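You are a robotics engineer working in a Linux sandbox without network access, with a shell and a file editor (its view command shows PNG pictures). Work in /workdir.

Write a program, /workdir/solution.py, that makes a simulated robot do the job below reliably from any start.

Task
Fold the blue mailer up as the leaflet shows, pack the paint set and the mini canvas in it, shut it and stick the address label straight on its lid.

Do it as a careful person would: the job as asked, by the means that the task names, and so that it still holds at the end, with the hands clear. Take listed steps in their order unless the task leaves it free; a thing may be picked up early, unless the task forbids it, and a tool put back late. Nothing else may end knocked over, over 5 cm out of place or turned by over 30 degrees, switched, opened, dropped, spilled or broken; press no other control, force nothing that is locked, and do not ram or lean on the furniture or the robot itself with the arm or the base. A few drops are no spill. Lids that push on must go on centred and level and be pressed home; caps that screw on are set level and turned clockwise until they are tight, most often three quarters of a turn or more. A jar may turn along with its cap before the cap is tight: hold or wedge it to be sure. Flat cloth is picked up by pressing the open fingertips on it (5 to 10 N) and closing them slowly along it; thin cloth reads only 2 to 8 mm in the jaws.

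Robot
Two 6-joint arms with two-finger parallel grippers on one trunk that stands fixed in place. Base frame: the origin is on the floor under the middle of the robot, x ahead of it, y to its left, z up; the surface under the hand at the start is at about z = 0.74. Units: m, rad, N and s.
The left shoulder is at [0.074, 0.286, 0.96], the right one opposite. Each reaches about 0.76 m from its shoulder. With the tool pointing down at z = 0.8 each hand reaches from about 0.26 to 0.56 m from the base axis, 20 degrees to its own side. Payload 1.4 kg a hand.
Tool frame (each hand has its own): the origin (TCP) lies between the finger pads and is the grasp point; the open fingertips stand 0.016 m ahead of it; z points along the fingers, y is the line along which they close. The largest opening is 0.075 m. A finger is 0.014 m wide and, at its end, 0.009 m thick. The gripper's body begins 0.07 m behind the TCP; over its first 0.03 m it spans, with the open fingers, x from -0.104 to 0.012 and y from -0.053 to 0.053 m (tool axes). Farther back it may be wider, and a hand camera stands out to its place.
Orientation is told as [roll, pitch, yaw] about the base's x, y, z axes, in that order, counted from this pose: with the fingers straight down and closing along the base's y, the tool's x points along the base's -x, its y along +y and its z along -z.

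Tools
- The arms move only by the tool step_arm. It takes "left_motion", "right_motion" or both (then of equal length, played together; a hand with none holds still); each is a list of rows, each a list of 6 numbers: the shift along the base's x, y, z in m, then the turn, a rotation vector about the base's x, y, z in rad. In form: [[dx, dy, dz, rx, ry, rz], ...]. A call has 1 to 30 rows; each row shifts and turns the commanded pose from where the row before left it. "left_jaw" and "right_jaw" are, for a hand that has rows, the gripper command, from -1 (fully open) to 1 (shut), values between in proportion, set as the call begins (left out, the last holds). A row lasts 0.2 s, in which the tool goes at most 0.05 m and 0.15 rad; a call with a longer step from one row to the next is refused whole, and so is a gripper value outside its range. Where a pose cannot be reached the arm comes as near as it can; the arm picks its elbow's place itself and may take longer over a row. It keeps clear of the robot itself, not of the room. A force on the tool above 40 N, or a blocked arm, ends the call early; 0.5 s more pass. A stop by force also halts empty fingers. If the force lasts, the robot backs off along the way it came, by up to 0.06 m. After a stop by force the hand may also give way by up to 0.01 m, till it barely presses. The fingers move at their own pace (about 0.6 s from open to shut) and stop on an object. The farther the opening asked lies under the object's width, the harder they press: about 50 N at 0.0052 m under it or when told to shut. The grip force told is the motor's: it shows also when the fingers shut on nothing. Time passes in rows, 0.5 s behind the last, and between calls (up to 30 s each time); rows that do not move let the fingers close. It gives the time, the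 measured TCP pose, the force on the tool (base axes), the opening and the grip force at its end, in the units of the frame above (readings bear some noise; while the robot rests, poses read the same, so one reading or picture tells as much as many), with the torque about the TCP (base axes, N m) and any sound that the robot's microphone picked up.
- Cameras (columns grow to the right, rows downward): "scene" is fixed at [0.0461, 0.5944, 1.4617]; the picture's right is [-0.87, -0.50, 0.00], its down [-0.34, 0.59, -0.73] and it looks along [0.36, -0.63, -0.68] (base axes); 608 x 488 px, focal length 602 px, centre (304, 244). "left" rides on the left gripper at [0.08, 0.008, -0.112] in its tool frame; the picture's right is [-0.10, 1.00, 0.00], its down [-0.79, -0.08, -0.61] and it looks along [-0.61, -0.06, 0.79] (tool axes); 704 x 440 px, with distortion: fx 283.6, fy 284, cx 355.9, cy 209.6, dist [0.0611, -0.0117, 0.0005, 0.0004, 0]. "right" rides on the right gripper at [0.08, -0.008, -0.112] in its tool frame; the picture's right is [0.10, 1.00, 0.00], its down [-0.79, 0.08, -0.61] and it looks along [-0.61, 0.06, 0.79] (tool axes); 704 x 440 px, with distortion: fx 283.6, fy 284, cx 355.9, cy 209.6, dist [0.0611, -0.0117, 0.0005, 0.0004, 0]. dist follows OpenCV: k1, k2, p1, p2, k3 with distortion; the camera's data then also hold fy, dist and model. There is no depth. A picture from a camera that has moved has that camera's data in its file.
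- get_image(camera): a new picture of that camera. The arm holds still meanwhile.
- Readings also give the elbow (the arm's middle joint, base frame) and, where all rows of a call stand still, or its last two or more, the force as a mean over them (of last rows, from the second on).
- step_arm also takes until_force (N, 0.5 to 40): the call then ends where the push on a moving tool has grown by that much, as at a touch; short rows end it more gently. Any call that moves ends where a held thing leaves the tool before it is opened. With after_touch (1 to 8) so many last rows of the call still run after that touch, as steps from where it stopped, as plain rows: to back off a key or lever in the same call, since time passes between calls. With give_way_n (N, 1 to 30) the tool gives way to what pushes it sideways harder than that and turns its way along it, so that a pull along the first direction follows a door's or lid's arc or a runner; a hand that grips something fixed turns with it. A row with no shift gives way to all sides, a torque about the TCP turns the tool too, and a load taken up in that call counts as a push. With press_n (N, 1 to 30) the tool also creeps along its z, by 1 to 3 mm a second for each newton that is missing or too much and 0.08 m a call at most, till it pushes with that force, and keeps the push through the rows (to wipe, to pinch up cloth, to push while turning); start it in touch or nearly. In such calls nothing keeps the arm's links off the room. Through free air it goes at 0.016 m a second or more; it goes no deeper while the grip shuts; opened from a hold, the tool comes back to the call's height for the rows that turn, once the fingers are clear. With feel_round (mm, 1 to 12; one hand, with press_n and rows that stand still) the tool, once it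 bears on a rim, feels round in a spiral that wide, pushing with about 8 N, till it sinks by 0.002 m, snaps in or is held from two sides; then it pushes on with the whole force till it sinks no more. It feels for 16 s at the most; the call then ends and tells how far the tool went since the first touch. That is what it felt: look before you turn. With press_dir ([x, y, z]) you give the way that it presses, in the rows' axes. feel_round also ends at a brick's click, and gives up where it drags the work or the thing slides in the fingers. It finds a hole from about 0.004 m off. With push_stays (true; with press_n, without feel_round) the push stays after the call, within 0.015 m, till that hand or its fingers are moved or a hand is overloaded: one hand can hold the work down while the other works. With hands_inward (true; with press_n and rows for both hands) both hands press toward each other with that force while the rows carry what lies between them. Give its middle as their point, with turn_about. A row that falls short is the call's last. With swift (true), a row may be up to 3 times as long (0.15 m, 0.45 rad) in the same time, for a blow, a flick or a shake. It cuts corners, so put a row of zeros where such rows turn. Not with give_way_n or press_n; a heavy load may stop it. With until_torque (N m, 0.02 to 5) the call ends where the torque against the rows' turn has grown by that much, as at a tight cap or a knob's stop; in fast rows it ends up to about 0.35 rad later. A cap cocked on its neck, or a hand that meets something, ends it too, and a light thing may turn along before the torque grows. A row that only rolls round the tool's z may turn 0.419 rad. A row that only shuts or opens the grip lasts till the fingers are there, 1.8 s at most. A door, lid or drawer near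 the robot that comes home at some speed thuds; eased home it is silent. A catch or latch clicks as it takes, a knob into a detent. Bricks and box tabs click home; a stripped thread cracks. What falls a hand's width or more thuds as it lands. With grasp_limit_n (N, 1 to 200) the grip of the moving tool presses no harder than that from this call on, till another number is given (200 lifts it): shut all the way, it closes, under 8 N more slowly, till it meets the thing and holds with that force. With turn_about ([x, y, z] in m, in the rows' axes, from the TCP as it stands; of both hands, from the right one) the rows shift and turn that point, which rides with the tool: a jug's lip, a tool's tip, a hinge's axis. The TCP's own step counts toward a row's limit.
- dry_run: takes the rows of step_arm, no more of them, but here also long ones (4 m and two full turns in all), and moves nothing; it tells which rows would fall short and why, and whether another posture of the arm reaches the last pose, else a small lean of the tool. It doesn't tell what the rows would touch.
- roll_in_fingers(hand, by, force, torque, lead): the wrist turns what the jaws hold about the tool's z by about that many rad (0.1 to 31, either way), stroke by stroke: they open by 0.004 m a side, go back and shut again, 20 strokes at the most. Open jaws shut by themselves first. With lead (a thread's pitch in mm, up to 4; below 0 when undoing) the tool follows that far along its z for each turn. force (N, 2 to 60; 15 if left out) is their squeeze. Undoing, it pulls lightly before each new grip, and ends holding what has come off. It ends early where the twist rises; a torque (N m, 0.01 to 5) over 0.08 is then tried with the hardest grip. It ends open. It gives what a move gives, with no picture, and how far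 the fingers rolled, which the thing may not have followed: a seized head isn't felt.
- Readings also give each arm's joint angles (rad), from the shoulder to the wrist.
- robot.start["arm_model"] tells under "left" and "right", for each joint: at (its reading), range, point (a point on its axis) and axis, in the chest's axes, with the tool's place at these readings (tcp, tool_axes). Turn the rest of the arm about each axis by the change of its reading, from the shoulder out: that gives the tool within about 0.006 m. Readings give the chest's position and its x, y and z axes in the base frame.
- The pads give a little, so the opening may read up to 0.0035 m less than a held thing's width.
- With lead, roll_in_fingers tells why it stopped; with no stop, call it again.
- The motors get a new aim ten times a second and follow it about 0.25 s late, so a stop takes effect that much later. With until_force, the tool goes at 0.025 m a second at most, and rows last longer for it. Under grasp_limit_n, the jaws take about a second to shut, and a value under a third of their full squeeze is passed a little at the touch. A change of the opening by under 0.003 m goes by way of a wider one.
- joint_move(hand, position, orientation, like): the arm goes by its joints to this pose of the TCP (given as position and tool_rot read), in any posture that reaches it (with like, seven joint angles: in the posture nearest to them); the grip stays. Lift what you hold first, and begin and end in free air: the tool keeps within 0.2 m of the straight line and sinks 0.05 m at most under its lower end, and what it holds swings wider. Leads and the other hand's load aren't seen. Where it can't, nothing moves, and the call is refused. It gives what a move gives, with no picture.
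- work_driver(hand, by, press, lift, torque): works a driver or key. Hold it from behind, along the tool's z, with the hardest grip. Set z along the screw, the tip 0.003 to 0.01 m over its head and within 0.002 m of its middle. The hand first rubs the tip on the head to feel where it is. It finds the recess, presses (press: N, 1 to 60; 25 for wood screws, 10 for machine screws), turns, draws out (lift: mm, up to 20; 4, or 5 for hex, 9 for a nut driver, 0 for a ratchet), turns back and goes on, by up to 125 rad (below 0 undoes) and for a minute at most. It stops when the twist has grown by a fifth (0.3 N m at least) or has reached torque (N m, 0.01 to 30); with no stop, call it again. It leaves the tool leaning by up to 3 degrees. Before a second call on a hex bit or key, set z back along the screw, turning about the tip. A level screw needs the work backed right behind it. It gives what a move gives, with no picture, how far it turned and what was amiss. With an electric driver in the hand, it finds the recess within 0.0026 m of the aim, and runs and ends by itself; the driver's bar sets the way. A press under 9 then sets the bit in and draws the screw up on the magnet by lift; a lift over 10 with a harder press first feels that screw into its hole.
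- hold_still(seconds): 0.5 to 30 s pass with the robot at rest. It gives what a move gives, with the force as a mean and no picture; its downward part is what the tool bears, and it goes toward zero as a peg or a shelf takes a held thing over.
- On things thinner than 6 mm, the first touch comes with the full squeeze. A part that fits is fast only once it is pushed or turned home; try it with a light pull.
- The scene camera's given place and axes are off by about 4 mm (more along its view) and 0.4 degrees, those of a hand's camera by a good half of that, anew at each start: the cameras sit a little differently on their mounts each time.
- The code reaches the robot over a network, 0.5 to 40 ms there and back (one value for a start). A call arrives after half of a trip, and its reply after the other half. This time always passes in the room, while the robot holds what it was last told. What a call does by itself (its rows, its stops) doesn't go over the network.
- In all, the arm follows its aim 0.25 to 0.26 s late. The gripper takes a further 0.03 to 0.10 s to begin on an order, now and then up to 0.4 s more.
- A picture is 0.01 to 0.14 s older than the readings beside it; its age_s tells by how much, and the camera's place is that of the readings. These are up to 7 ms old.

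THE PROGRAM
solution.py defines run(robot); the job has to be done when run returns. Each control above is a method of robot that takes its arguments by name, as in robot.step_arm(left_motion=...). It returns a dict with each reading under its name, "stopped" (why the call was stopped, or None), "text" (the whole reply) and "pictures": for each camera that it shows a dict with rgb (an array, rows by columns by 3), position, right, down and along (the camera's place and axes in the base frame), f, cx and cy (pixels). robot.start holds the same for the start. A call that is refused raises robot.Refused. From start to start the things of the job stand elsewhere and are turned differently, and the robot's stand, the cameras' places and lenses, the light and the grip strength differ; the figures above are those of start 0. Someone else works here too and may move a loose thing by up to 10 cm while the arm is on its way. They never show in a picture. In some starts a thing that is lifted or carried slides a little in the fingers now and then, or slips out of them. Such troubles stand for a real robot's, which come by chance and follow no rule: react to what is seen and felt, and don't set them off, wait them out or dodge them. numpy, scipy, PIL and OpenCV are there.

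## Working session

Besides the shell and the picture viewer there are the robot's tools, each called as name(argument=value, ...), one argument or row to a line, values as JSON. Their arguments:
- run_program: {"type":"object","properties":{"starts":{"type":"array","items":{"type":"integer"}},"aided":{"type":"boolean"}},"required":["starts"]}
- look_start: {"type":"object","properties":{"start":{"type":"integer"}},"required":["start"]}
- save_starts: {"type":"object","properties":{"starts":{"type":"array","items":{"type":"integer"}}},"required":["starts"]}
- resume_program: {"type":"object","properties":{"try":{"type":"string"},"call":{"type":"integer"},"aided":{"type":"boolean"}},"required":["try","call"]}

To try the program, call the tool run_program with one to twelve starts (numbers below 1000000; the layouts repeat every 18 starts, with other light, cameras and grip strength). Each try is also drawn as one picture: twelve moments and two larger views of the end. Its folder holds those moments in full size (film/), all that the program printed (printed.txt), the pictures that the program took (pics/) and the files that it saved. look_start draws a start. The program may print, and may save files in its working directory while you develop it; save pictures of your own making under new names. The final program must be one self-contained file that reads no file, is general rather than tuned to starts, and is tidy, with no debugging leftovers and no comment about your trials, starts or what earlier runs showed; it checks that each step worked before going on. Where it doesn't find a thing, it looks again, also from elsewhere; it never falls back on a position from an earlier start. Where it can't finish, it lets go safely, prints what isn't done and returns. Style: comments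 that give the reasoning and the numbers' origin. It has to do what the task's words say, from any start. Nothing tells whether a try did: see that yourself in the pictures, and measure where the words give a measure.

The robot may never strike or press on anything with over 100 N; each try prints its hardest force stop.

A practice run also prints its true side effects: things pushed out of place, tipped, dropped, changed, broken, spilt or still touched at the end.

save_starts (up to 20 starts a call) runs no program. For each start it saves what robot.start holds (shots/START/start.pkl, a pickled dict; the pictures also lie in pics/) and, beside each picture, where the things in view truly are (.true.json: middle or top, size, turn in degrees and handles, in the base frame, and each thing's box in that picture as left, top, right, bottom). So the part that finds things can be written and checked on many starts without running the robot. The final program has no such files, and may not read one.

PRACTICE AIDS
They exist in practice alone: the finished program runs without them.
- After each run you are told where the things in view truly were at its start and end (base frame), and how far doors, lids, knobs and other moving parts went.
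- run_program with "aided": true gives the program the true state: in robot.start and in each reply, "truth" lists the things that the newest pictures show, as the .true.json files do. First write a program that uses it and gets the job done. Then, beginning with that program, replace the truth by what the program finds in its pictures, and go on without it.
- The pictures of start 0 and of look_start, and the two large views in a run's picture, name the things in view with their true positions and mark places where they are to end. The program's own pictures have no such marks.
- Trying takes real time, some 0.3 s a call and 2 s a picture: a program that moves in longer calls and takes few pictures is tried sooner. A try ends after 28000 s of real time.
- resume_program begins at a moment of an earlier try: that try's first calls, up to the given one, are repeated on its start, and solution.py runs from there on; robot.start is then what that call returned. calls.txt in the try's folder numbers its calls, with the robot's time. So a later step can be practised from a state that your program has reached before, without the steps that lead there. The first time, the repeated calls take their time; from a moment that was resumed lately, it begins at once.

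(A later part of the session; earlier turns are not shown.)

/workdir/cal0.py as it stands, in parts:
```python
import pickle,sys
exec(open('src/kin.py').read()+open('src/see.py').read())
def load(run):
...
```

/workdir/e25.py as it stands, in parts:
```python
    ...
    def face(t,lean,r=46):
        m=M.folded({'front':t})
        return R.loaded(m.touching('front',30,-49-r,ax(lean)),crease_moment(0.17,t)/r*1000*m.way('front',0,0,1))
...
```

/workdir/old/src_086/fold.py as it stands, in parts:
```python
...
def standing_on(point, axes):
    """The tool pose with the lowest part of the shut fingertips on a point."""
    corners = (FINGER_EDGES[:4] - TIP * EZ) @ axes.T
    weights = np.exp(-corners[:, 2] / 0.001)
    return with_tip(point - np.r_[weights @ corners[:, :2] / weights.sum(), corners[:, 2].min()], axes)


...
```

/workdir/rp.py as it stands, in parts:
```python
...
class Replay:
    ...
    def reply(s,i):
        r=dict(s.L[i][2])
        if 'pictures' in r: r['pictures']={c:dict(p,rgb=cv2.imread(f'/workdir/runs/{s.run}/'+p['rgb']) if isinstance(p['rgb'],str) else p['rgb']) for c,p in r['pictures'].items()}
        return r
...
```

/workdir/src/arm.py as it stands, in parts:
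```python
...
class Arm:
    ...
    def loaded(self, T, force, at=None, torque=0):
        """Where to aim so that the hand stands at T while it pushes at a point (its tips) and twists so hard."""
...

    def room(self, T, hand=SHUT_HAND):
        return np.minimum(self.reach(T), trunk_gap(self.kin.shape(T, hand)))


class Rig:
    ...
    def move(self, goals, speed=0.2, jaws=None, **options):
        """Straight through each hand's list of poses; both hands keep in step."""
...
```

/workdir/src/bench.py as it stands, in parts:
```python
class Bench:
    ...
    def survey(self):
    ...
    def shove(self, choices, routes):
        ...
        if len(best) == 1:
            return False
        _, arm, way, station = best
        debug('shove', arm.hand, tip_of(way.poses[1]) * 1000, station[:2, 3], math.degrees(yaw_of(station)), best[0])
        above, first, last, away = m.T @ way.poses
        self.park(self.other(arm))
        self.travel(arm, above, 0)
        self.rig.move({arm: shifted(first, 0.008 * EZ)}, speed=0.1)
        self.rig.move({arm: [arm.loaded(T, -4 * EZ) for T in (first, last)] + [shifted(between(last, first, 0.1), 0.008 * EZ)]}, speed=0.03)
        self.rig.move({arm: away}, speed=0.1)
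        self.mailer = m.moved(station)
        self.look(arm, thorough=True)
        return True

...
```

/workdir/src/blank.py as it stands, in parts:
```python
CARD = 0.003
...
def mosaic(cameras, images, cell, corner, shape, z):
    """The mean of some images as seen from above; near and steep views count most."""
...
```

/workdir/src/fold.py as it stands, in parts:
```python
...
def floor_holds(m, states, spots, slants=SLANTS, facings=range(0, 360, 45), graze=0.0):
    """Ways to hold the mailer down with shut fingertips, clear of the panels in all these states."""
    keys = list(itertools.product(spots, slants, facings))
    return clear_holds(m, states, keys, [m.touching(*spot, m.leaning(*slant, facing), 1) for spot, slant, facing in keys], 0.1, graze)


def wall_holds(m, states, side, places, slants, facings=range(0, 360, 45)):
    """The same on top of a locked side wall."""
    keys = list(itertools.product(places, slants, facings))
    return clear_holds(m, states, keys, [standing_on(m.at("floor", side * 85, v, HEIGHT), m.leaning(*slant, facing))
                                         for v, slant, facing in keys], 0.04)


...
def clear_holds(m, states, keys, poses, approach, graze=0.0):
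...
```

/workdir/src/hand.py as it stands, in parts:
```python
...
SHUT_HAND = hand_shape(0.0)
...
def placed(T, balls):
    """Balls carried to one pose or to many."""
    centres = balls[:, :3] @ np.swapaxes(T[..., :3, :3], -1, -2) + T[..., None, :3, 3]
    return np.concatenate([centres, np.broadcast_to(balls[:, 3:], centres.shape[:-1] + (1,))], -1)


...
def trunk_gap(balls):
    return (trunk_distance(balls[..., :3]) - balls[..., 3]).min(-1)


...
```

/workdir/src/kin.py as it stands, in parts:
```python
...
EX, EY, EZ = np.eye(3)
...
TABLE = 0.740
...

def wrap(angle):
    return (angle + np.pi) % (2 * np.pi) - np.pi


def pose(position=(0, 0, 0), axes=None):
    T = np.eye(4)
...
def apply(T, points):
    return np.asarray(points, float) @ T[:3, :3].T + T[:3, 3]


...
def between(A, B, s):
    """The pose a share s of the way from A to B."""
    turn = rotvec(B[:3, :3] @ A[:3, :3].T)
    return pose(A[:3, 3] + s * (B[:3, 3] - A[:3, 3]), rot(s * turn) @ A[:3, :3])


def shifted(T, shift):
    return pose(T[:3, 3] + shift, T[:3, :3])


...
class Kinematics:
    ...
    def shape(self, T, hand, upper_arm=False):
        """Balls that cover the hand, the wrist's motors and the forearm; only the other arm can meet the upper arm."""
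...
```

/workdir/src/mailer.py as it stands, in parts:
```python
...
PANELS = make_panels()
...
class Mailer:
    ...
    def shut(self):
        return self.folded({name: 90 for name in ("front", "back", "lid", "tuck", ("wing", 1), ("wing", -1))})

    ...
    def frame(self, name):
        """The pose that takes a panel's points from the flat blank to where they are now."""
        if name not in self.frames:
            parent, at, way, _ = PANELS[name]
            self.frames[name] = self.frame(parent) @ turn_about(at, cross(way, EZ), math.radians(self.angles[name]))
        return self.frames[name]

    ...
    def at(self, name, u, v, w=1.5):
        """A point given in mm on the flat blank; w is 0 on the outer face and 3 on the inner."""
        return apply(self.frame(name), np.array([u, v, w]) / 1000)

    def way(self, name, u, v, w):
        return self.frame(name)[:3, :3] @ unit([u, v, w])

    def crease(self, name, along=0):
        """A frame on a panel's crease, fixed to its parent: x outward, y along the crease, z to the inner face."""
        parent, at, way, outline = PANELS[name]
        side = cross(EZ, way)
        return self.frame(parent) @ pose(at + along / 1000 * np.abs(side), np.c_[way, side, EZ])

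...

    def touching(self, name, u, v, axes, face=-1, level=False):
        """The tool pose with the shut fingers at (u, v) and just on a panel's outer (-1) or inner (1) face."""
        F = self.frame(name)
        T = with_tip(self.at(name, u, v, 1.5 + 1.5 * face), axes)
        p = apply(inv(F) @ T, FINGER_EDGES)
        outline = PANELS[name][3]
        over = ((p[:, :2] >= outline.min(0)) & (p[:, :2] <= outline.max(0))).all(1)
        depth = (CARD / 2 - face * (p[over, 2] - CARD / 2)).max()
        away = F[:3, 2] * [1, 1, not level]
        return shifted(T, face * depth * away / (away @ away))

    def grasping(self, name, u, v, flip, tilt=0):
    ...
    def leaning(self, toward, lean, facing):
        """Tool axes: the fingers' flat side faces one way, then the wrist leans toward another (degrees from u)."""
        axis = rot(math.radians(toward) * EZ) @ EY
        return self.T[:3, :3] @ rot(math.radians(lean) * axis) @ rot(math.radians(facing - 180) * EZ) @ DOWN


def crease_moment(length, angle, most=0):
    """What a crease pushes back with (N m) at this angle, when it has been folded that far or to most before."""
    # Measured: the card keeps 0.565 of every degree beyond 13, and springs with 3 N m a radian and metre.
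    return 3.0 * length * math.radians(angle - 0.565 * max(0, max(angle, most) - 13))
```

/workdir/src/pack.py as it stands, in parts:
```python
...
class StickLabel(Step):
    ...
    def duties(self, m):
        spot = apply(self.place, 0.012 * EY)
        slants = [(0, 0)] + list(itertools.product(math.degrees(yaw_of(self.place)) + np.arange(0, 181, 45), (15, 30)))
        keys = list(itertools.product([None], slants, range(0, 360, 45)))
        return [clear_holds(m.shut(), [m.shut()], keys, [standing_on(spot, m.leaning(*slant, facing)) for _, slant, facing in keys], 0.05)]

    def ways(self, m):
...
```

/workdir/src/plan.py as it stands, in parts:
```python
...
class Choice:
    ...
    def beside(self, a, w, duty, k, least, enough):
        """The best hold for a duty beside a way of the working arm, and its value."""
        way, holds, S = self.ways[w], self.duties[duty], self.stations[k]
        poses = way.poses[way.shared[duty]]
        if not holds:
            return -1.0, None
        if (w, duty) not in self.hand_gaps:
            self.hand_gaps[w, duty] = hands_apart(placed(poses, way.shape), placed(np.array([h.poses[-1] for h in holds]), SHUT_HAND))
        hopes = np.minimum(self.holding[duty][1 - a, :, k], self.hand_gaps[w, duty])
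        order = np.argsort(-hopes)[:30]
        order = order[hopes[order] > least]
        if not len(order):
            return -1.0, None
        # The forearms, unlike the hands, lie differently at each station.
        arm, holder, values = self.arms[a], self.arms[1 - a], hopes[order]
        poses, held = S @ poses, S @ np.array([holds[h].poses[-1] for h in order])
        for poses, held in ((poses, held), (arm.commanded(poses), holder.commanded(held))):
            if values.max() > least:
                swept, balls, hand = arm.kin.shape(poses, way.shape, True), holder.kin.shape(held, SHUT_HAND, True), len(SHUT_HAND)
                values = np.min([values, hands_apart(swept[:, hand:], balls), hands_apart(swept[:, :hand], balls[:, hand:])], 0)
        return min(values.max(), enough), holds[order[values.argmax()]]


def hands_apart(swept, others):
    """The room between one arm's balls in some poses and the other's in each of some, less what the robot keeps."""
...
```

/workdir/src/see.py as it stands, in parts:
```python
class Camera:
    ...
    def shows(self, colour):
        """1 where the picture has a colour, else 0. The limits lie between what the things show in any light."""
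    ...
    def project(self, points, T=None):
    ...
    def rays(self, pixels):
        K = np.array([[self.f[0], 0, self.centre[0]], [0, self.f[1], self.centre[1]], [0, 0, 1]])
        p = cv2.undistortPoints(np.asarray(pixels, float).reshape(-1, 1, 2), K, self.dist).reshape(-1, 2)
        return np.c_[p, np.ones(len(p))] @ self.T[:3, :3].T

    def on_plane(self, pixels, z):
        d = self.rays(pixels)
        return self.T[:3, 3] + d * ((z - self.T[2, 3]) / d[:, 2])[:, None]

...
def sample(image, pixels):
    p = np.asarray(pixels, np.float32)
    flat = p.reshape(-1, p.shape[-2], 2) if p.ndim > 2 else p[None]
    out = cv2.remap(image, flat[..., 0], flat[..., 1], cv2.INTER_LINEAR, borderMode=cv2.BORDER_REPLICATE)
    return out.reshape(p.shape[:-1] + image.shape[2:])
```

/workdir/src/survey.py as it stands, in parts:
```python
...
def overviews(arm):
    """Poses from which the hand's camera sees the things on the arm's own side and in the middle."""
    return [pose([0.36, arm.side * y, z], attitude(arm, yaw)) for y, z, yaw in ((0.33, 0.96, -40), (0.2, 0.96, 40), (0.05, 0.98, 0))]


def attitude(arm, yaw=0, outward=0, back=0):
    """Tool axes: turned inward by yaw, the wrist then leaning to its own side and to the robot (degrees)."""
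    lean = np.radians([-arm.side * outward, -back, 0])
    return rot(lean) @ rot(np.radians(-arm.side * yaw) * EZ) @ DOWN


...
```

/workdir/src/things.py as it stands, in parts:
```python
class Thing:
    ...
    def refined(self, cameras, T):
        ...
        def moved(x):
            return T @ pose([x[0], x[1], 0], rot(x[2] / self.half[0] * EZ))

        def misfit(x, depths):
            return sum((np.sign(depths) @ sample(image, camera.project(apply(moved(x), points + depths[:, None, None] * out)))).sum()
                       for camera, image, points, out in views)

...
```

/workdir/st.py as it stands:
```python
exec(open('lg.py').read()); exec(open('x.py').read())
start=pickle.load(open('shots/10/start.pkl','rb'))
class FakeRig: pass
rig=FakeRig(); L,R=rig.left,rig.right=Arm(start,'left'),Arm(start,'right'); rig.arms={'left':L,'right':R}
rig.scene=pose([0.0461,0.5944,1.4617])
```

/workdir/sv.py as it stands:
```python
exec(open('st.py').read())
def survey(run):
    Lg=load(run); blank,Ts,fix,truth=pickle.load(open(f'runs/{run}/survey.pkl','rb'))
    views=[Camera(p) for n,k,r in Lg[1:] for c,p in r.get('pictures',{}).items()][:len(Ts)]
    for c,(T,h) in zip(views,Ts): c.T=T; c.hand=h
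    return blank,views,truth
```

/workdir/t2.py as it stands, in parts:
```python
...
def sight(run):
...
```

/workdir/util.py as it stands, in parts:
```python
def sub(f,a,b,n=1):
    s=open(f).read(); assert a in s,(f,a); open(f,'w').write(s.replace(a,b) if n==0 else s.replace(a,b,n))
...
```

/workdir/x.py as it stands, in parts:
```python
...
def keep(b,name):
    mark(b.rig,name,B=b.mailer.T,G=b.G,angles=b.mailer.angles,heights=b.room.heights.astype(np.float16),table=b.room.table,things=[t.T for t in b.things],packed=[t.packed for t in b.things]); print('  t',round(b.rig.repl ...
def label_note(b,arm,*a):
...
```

```bash
cd /workdir && sed -n 98,118p src/arm.py; sed -n 52,100p src/fold.py; grep -n "def rays" -A8 src/see.py; grep -n "rays(" src/*.py; sed -n 36,43p src/plan.py; sed -n 280,286p src/sight.py; sed -n 133,137p src/sight.py;  sed -n 209,212p src/sight.py; sed -n 72,80p src/plan.py
```

```text
    def __init__(self, robot):
        self.robot = robot
        self.arms = {h: Arm(robot.start, h) for h in HANDS}
        self.left, self.right = self.arms["left"], self.arms["right"]
        self.reply, self.clicks = robot.start, 0
        self.scene = Camera(robot.start["pictures"]["scene"]).T

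    def take(self, reply):
        self.reply = reply
        self.clicks += "click" in reply["text"]
        for arm in self.arms.values():
            arm.read(reply)
        return reply

    def play(self, paths, jaws=None, again=1, **options):
        """Each path is a list of true poses, one a row.

        The jolt of jaws that close under load can pass for an overload; the rows are taken up again so many times.
        """
        count = max(len(p) for p in paths.values())
        paths = {arm: list(path) + [path[-1]] * (count - len(path)) for arm, path in paths.items()}

    One finger holds the card down at the crease, the other takes the flap's cut edge by friction, and the hand
    rocks. Each stroke leaves the flap steeper, until the edge slides up the pad and the jaws shut on the flap.
    """
    ROCK = 42   # less gains too little a stroke against the card's spring-back

    def __init__(self, flap, length, places, goal=None, upright=85, dwell=10, enough=57):
        self.flap, self.length, self.places, self.goal, self.enough = flap, length / 1000, places, goal, enough
        self.upright, self.dwell = upright, dwell
        self.name = f"crease the {flap if isinstance(flap, str) else flap[0]} flap"
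        self.end = ("inner", flap[1]) if flap[0] == "top" else flap
        # The front ears are bent back where they meet a side's flap.
        self.loose, self.opening = [flap, self.end] + [("front ear", side) for side in (1, -1) if flap == "front"], 0.075

    def done(self, m, tries):
        return m.slope(self.end) > (self.upright - 4 * max(0, tries - 1) if self.goal else self.enough)

    def states(self, m):
        return [m, m.folded({self.flap: 90})]

    def ways(self, m):
        ways = []
        for along, flip in itertools.product(self.places, (1, -1)):
            C = m.crease(self.flap, along)
            poses = [standing(C, -0.01, 0, 0.075, flip, 0.075), standing(C, -0.004, 0, 0.075, flip),
                     standing(C, -0.004, self.ROCK, 0.075, flip), standing(C, -0.004, self.ROCK, 0, flip),
                     standing(C, -0.004, 0, 0, flip)]
            if self.goal:
                poses += [standing(C, -0.048, 47, 0.05, flip), standing(C, -self.length, 0, 0.075, flip)]
            balls = [placed(T, upper(OPEN_HAND if k < 3 else SHUT_HAND, 0.03)) for k, T in enumerate(poses)]
            gap = m.gap(np.vstack(balls), [self.flap, self.end])
            if gap > 0:
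                ways.append(Way(poses, OPEN_HAND, (along, flip), max(0, 0.008 - gap)))
        self.support = [1000 * apply(m.crease(self.flap, along), [out, 0, 0])[:2]
                        for along in self.places for out in (-0.015, 0.02)]
        return ways

    def run(self, bench, arm, way, *_):
        station, idle = bench.mailer.T, 0
        # On the flat card the outer finger must reach down to the table, 3 mm under the inner one.
        dip = -3.5
        bench.travel(arm, station @ way.poses[0], 0.075)
        look, sure = lambda: bench.look(arm, *self.loose, stay=True), True
        while (rest := bench.mailer.slope(self.end)) <= self.enough:
            before = bench.mailer.crease(self.flap, way.how[0])
            self.stroke(bench, arm, *way.how, dip if rest < 8 else 0)
            sure = look()
            if bench.mailer.slope(self.end) < rest + 3:
                idle += 1
64:    def rays(self, pixels):
65-        K = np.array([[self.f[0], 0, self.centre[0]], [0, self.f[1], self.centre[1]], [0, 0, 1]])
66-        p = cv2.undistortPoints(np.asarray(pixels, float).reshape(-1, 1, 2), K, self.dist).reshape(-1, 2)
67-        return np.c_[p, np.ones(len(p))] @ self.T[:3, :3].T
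68-
69-    def on_plane(self, pixels, z):
70-        d = self.rays(pixels)
71-        return self.T[:3, 3] + d * ((z - self.T[2, 3]) / d[:, 2])[:, None]
72-
src/see.py:64:    def rays(self, pixels):
src/see.py:70:        d = self.rays(pixels)
src/sight.py:111:        rays = camera.rays(pixels) if len(pixels) else np.zeros((0, 3))
        def shows_table(z):
            """Whether about half of the pictures show the table behind each cell at this height."""
            seen, in_view = (sum(table_map(camera, np.float32(image), cls.CELL, cls.CORNER[:2], cls.SHAPE, TABLE + z)
                                 for camera, image in zip(views, images)) for images in (wood, free))
            # From afar, parts of the robot that aren't masked hide much, so the near pictures have their own say.
            return (seen > 0.9) & ((seen > 0.42 * in_view) | (mosaic(views, wood, cls.CELL, cls.CORNER[:2], cls.SHAPE, TABLE + z) > 0.5))

        bare = ndimage.binary_opening(shows_table(0), np.ones((3, 3)))
            self.found += np.bincount(MARK_PANEL, (weights * match)[0], len(NAMES))
            self.missed += np.bincount(MARK_PANEL, (weights * (known - match))[0], len(NAMES))


# The creases in the order in which they move each other.
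GROUPS = [[NAMES.index(name) for name in group] for group in [["back", "lid"], ["front"], ["tuck"]] + [
    [(part, side) for part in parts] for parts in (("outer", "top", "inner"), ["wing"], ["front ear"], ["back ear"]) for side in (1, -1)]]
        """For each pixel the distance to an edge that faces its way, and whether the picture tells anything there."""
        column, row = (np.clip(pixels[..., k] + 0.5, 0, self.known.shape[1 - k] - 1).astype(int) for k in (0, 1))
        way = np.round(outward * self.WAYS / (2 * np.pi)).astype(int) % self.WAYS
        return self.distance[way, row, column], self.distance[self.WAYS + way % (self.WAYS // 2), row, column], self.known[row, column]

    def place(self, shift, shifts, turn, turns):
        """Tries the mailer, folded as it is, so many steps (mm) and turns (degrees) to each side."""
        moves = np.array(list(itertools.product(*[shift * np.arange(-shifts, shifts + 1)] * 2, turn * np.arange(-turns, turns + 1))))
        floors = floors_of(self.state[:3] + moves) @ inv(floors_of(self.state[None])[0])
        """Strikes out low patches round a thing where its latest pictures show the table, or the thing itself."""
        cells = self.cells()
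        beyond = (np.abs(apply(inv(thing.T), cells)) - thing.half)[..., :2].max(-1)
        bare = mosaic(thing.pictures, (camera.shows("wood") for camera in thing.pictures), self.CELL, self.CORNER[:2], self.SHAPE, TABLE)
        self.heights[(self.heights < 0.12) & ((beyond < 0.012) | (beyond < 0.1) & (bare > 0.5))] = 0

    def set_things(self, boxes):
        """Adds loose things, each a pose and its half sizes, to what stands fixed."""
        heights = self.heights.copy()
```

```bash
cd /workdir && python3 - <<'E'
from util import sub
sub('src/arm.py','self.reply, self.clicks = robot.start, 0','self.clicks = 0',1)
sub('src/arm.py','        self.reply = reply\n','',1)
sub('x.py',"b.rig.reply['t']","[x['t'] for _,_,x in b.rig.robot.log if 't' in x][-1]",1)
sub('src/kin.py','''def wrap(angle):
    return (angle + np.pi) % (2 * np.pi) - np.pi


''','',1)
sub('src/see.py','''    def on_plane(self, pixels, z):
        d = self.rays(pixels)
        return self.T[:3, 3] + d * ((z - self.T[2, 3]) / d[:, 2])[:, None]

''','',1)
sub('src/mailer.py','parent, at, way, outline = PANELS[name]\n        side = cross','parent, at, way, _ = PANELS[name]\n        side = cross',1)
sub('src/mailer.py','def crease_moment(length, angle, most=0):','def crease_moment(length, angle):',1)
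sub('src/mailer.py','at this angle, when it has been folded that far or to most before.','when it is first folded to this angle.',1)
sub('src/mailer.py','max(0, max(angle, most) - 13)','max(0, angle - 13)',1)
sub('src/mailer.py','''def touching(self, name, u, v, axes, face=-1, level=False):
        """The tool pose with the shut fingers at (u, v) and just on a panel's outer (-1) or inner (1) face."""''','''def touching(self, name, u, v, axes):
        """The tool pose with the shut fingers at (u, v) and just on a panel's inner face."""''',1)
sub('src/mailer.py','1.5 + 1.5 * face), axes)','3), axes)',1)
sub('src/mailer.py','''        depth = (CARD / 2 - face * (p[over, 2] - CARD / 2)).max()
        away = F[:3, 2] * [1, 1, not level]
        return shifted(T, face * depth * away / (away @ away))
''','''        return shifted(T, (CARD - p[over, 2]).max() * F[:3, 2])
''',1)
sub('src/fold.py','''    return clear_holds(m, states, keys, [m.touching(*spot, m.leaning(*slant, facing), 1) for spot, slant, facing in keys], 0.1, graze)
''','''    poses = [m.touching(*spot, m.leaning(*slant, facing)) for spot, slant, facing in keys]
    return clear_holds(m, states, keys, poses, 0.1, graze)
''',1)
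sub('src/fold.py','''def wall_holds(m, states, side, places, slants, facings=range(0, 360, 45)):''','''def wall_holds(m, states, side, places, slants):''',1)
sub('src/fold.py','''    keys = list(itertools.product(places, slants, facings))
    return clear_holds(m, states, keys, [standing_on(m.at("floor", side * 85''','''    keys = list(itertools.product(places, slants, range(0, 360, 45)))
    return clear_holds(m, states, keys, [standing_on(m.at("floor", side * 85''',1)
sub('src/arm.py','def room(self, T, hand=SHUT_HAND):','def room(self, T):',1)
sub('src/arm.py','trunk_gap(self.kin.shape(T, hand))','trunk_gap(self.kin.shape(T, SHUT_HAND))',1)
sub('src/fold.py','''    ROCK = 42   # less gains too little a stroke against the card's spring-back
''','''    ROCK = 42   # less gains too little a stroke against the card's spring-back
    ENOUGH = 57   # the slope at which rocking has done its part
''',1)
sub('src/fold.py','dwell=10, enough=57):','dwell=10):',1)
sub('src/fold.py','self.goal, self.enough = flap, length / 1000, places, goal, enough','self.goal = flap, length / 1000, places, goal',1)
sub('src/fold.py','self.enough','self.ENOUGH',2)
sub('src/things.py','''            return sum((np.sign(depths) @ sample(image, camera.project(apply(moved(x), points + depths[:, None, None] * out)))).sum()
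''','''            steps = depths[:, None, None]
            return sum((np.sign(depths) @ sample(image, camera.project(apply(moved(x), points + steps * out)))).sum()
''',1)
sub('src/survey.py','''attitude(arm, yaw)) for y, z, yaw in ((0.33''','''attitude(arm, yaw))
            for y, z, yaw in ((0.33''',1)
sub('src/sight.py','''        return self.distance[way, row, column], self.distance[self.WAYS + way % (self.WAYS // 2), row, column], self.known[row, column]
''','''        either_way = self.WAYS + way % (self.WAYS // 2)
        return self.distance[way, row, column], self.distance[either_way, row, column], self.known[row, column]
''',1)
sub('src/sight.py','''        moves = np.array(list(itertools.product(*[shift * np.arange(-shifts, shifts + 1)] * 2, turn * np.arange(-turns, turns + 1))))
''','''        steps = shift * np.arange(-shifts, shifts + 1)
        moves = np.array(list(itertools.product(steps, steps, turn * np.arange(-turns, turns + 1))))
''',1)
sub('src/sight.py','''["front ear"], ["back ear"]) for side in (1, -1)]]''','''["front ear"], ["back ear"])
    for side in (1, -1)]]''',1)
sub('src/plan.py','''            return (seen > 0.9) & ((seen > 0.42 * in_view) | (mosaic(views, wood, cls.CELL, cls.CORNER[:2], cls.SHAPE, TABLE + z) > 0.5))
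''','''            from_near = mosaic(views, wood, cls.CELL, cls.CORNER[:2], cls.SHAPE, TABLE + z) > 0.5
            return (seen > 0.9) & ((seen > 0.42 * in_view) | from_near)
''',1)
sub('src/plan.py','''        bare = mosaic(thing.pictures, (camera.shows("wood") for camera in thing.pictures), self.CELL''','''        wood = (camera.shows("wood") for camera in thing.pictures)
        bare = mosaic(thing.pictures, wood, self.CELL''',1)
sub('src/plan.py','''            self.hand_gaps[w, duty] = hands_apart(placed(poses, way.shape), placed(np.array([h.poses[-1] for h in holds]), SHUT_HAND))
''','''            holding = placed(np.array([h.poses[-1] for h in holds]), SHUT_HAND)
            self.hand_gaps[w, duty] = hands_apart(placed(poses, way.shape), holding)
''',1)
sub('src/bench.py','''        self.rig.move({arm: [arm.loaded(T, -4 * EZ) for T in (first, last)] + [shifted(between(last, first, 0.1), 0.008 * EZ)]}, speed=0.03)
''','''        stroke = [arm.loaded(T, -4 * EZ) for T in (first, last)] + [shifted(between(last, first, 0.1), 0.008 * EZ)]
        self.rig.move({arm: stroke}, speed=0.03)
''',1)
sub('src/pack.py','''        return [clear_holds(m.shut(), [m.shut()], keys, [standing_on(spot, m.leaning(*slant, facing)) for _, slant, facing in keys], 0.05)]
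''','''        poses = [standing_on(spot, m.leaning(*slant, facing)) for _, slant, facing in keys]
        return [clear_holds(m.shut(), [m.shut()], keys, poses, 0.05)]
''',1)
E
grep -n "^CARD" src/*.py; grep -n "crease_moment(" src/*.py | cut -c1-150; python3 final.py && python3 lint.py; cat t7.py; export OMP_NUM_THREADS=1 OPENBLAS_NUM_THREADS=1; ./b e55; (timeout 500 python3 t7.py 085_start72 | tail -25 | cut -c1-160) & (timeout 500 python3 t7.py 087_start87 | tail -25| cut -c1-160) ; wait
```

```text
src/blank.py:3:CARD = 0.003
src/fold.py:187:            down = max(0, -normal[1]) * crease_moment(span, angle) / lever
src/fold.py:286:            twist = crease_moment(0.157, -now.angles["lid"])
src/fold.py:288:            push = 0.65 * (crease_moment(0.17, angle) + twist) / wall
src/fold.py:404:        twist = crease_moment(0.054, self.GOAL) * m.crease(self.ear)[:3, 1]
src/mailer.py:134:def crease_moment(length, angle):
src/pack.py:44:        bent, twist = m.folded({"lid": lid}), crease_moment(0.147, tuck - 15)
src/pack.py:161:            push = crease_moment(0.157, max(13, slope - 90)) / (0.095 - reach / 1000) * (slope > m.slope("lid"))
3152 lines
attrs never read set()
unused top ['run', '_']
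1572 ways unused set() args {'m'}
1575 duties unused set() args {'m'}
2580 done unused set() args {'tries'}
2805 done unused set() args {'tries'}
2863 done unused set() args {'m', 'tries'}
2902 done unused set() args {'tries'}
3000 done unused set() args {'m', 'tries'}
3080 done unused set() args {'m', 'tries'}
undefined []
long lines 0 132
['        print("; ".join(faults(bench)) or "The mailer is folded, packed, shut and labelled.")', '        print(f"Stopped because {trouble}. Not done: {\', \'.join(names)}.")']
exec(open('sv.py').read()); import os
def bench_for(run):
    f=f'/tmp/room_{run}.pkl'
    if not os.path.exists(f) and not os.path.exists(f'runs/{run}/survey.pkl'):
        e=pickle.load(open(f'runs/{run}/marks.pkl','rb'))['a']['extra']; pickle.dump((e['B'],e['heights'].astype(float),e['table'],e['things']),open(f,'wb'))
    if not os.path.exists(f):
        blank,views,truth=survey(run)
        for c in views:
            if c.hand:
                for part in hand_parts(0.075)[:3]: c.hide(placed(c.T@inv(rig.arms[c.hand].lens()),part))
        things=loose_things()
        for t in things: t.find(views)
        room=Room.mapped(views,blank,[t.boxes()[0] for t in things]); pickle.dump((blank,room.heights,room.table,[t.T for t in things]),open(f,'wb'))
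    blank,h,tb,Ts=pickle.load(open(f,'rb')); b=Bench(rig); b.mailer=Mailer(blank); b.room=Room(h,tb)
    for t,T in zip(b.things,Ts): t.T=T
    b.note_things()
    def slide(arm,way,st): print(' slide',arm.hand[0],way.how[0],len(st),end=''); b.mailer=b.mailer.moved(st[-1])
    b.slide=slide; b.look=lambda *a,**k:None; b.park=lambda *a:None
    return b
def fake(f): return lambda s,b,*a: setattr(b,'mailer',f(s,b.mailer)) or print(' <'+s.name.split(' ',2)[-1]+'>',end='')
Crease.run=fake(lambda s,m: m.folded({s.flap:95 if s.goal else s.enough+7}|({("front ear",1):-35,("front ear",-1):-35} if s.flap=='front' else {}) if s.end==s.flap else {s.flap:42,s.end:44}))
BackWall.run=fake(lambda s,m: m.folded({"back": 90, "lid": -56, "tuck": 30,("back ear",1):-45,("back ear",-1):-45})); Ear.run=fake(lambda s,m: m.folded({s.ear:86}))
RollOver.run=fake(lambda s,m: setattr(s,'clicks',1) or with_side(m,s.side,90,270).folded({('front ear',s.side):90,('back ear',s.side):90,'front':90,'back':90}))
BendTuck.run=fake(lambda s,m: m.folded({'tuck':80,'lid':-58})); Shut.run=fake(lambda s,m: m.folded({'tuck':90,'lid':90}))
def pk(s,b,arm,way,*a): s.thing.packed=True; b.note_things(); print(' <',s.name,arm.hand,way.how,'>',end='')
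Pack.run=pk
def lb(s,b,arm,way,holder,hold): s.label.packed=True; s.label.stuck.T=b.mailer.T@s.place; print(' <label',arm.hand,way.how,hold.how,round(math.degrees(yaw_of(s.place))),'>',end='')
StickLabel.run=lb; SmoothLabel.run=fake(lambda s,m:setattr(s,'pressed',1) or m)
FakeRig.move=lambda *a,**k:None; Bench.travel=lambda *a:None
def carry(b,thing,arm,flip,tilt,goal): print(' aside',thing.name,thing.T[:2,3],goal[:2,3],arm.hand,tilt,end=''); thing.T=goal; b.note_things()
Bench.carry=carry
def debug(*a):
    if a[0]=='station' and os.environ.get('V'): print(a[1:],end='')
if __name__=='__main__':
  for run in sys.argv[1:]:
    b=bench_for(run); t=time.time(); print('\n',run,end='')
    try:
        while b.make_room(0.03): pass
        for steps in stages(b): b.do(steps)
    except Trouble as e: print(' !!',e)
    print(' time',round(time.time()-t),flush=True)
import resource; print('MB',resource.getrusage(0).ru_maxrss//1024)Traceback (most recent call last):
  File "/workdir/t7.py", line 36, in <module>
    b=bench_for(run); t=time.time(); print('\n',run,end='')
                        ^^^^
NameError: name 'time' is not defined. Did you forget to import 'time'?
Traceback (most recent call last):
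  File "/workdir/t7.py", line 36, in <module>
    b=bench_for(run); t=time.time(); print('\n',run,end='')
                        ^^^^
NameError: name 'time' is not defined. Did you forget to import 'time'?
```

```bash
cd /workdir && sed -i '1s/^/import time\n/' sv.py && sed -i 's/s\.enough/s.ENOUGH/' t7.py && export OMP_NUM_THREADS=1 OPENBLAS_NUM_THREADS=1; (timeout 500 python3 t7.py 085_start72 085_start73 | tail -25 | cut -c1-900) & (timeout 500 python3 t7.py 087_start87 088_start90| tail -25| cut -c1-900) ; wait; python3 final.py
```

```text
 087_start87 <top flap> <front flap> slide l front 15 <tuck flap> <wing flap> <top flap> slide r ('wing', -1) 14 <wing flap> slide r ('wing', -1) 15 slide r ('wing', 1) 4 <front ear in> slide l ('inner', 1) 13 <front ear in> slide l ('inner', -1) 15 <back wall> slide l ('inner', -1) 9 <back ear in> slide r ('inner', -1) 7 <back ear in> <side wall over> slide r ('outer', -1) 3 <side wall over> <tuck flap> aside paint set [ 0.23 -0.21] [ 0.48 -0.42] right 12 < pack the paint set right (1, -24) > < pack the canvas right (1, -24) > slide r ('outer', -1) 7 <lid> <label left (0, -1, 35) (None, (np.float64(180.0), 30), 90) 180 > <label down> time 63

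 088_start90 <top flap> <top flap> slide r ('inner', 1) 8 <front flap> slide r ('inner', 1) 8 <wing flap> <tuck flap> <wing flap> slide r ('wing', -1) 6 <front ear in> slide r ('wing', -1) 14 <front ear in> slide r ('wing', -1) 9 <back wall> slide r ('inner', 1) 7 <back ear in> slide r ('inner', -1) 8 <back ear in> <side wall over> slide r ('outer', 1) 6 <side wall over> <tuck flap> < pack the paint set right (1, -12) > < pack the canvas right (1, 0) > slide r ('outer', -1) 6 <lid> <label left (0, -1, 35) (None, (np.float64(180.0), 30), 90) 180 > <label down> time 55
MB 491

 085_start72 aside paint set [ 0.38 -0.26] [ 0.52 -0.48] right 12 <top flap> <top flap> slide r ('inner', 1) 10 <tuck flap> <front flap> slide r ('inner', -1) 10 <wing flap> <wing flap> slide r ('inner', -1) 8 <front ear in> slide l ('wing', -1) 17 <front ear in> slide r ('wing', 1) 8 <back wall> slide l ('inner', -1) 7 <back ear in> slide l ('inner', -1) 8 <back ear in> <side wall over> slide r ('inner', -1) 14 <side wall over> <tuck flap> < pack the paint set right (1, -24) > < pack the canvas right (1, 0) > slide r ('outer', -1) 6 <lid> <label left (0, -1, 35) (None, (np.float64(180.0), 30), 90) 180 > <label down> time 63

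 085_start73 aside paint set [ 0.55 -0.29] [ 0.52 -0.48] right 0 <top flap> slide r ('inner', 1) 7 <front flap> <tuck flap> <wing flap> slide r ('wing', -1) 23 <wing flap> <top flap> slide r ('wing', -1) 9 <front ear in> slide r ('wing', -1) 18 <front ear in> slide r ('wing', -1) 6 <back wall> <back ear in> slide r ('inner', 1) 18 <back ear in> slide r ('inner', -1) 6 <side wall over> slide r ('inner', -1) 8 <side wall over> <tuck flap> < pack the paint set right (1, -12) > < pack the canvas right (1, 0) > slide r ('outer', -1) 5 <lid> <label left (0, -1, 35) (None, (np.float64(180.0), 30), 90) 180 > <label down> time 59
MB 491
3152 lines
```

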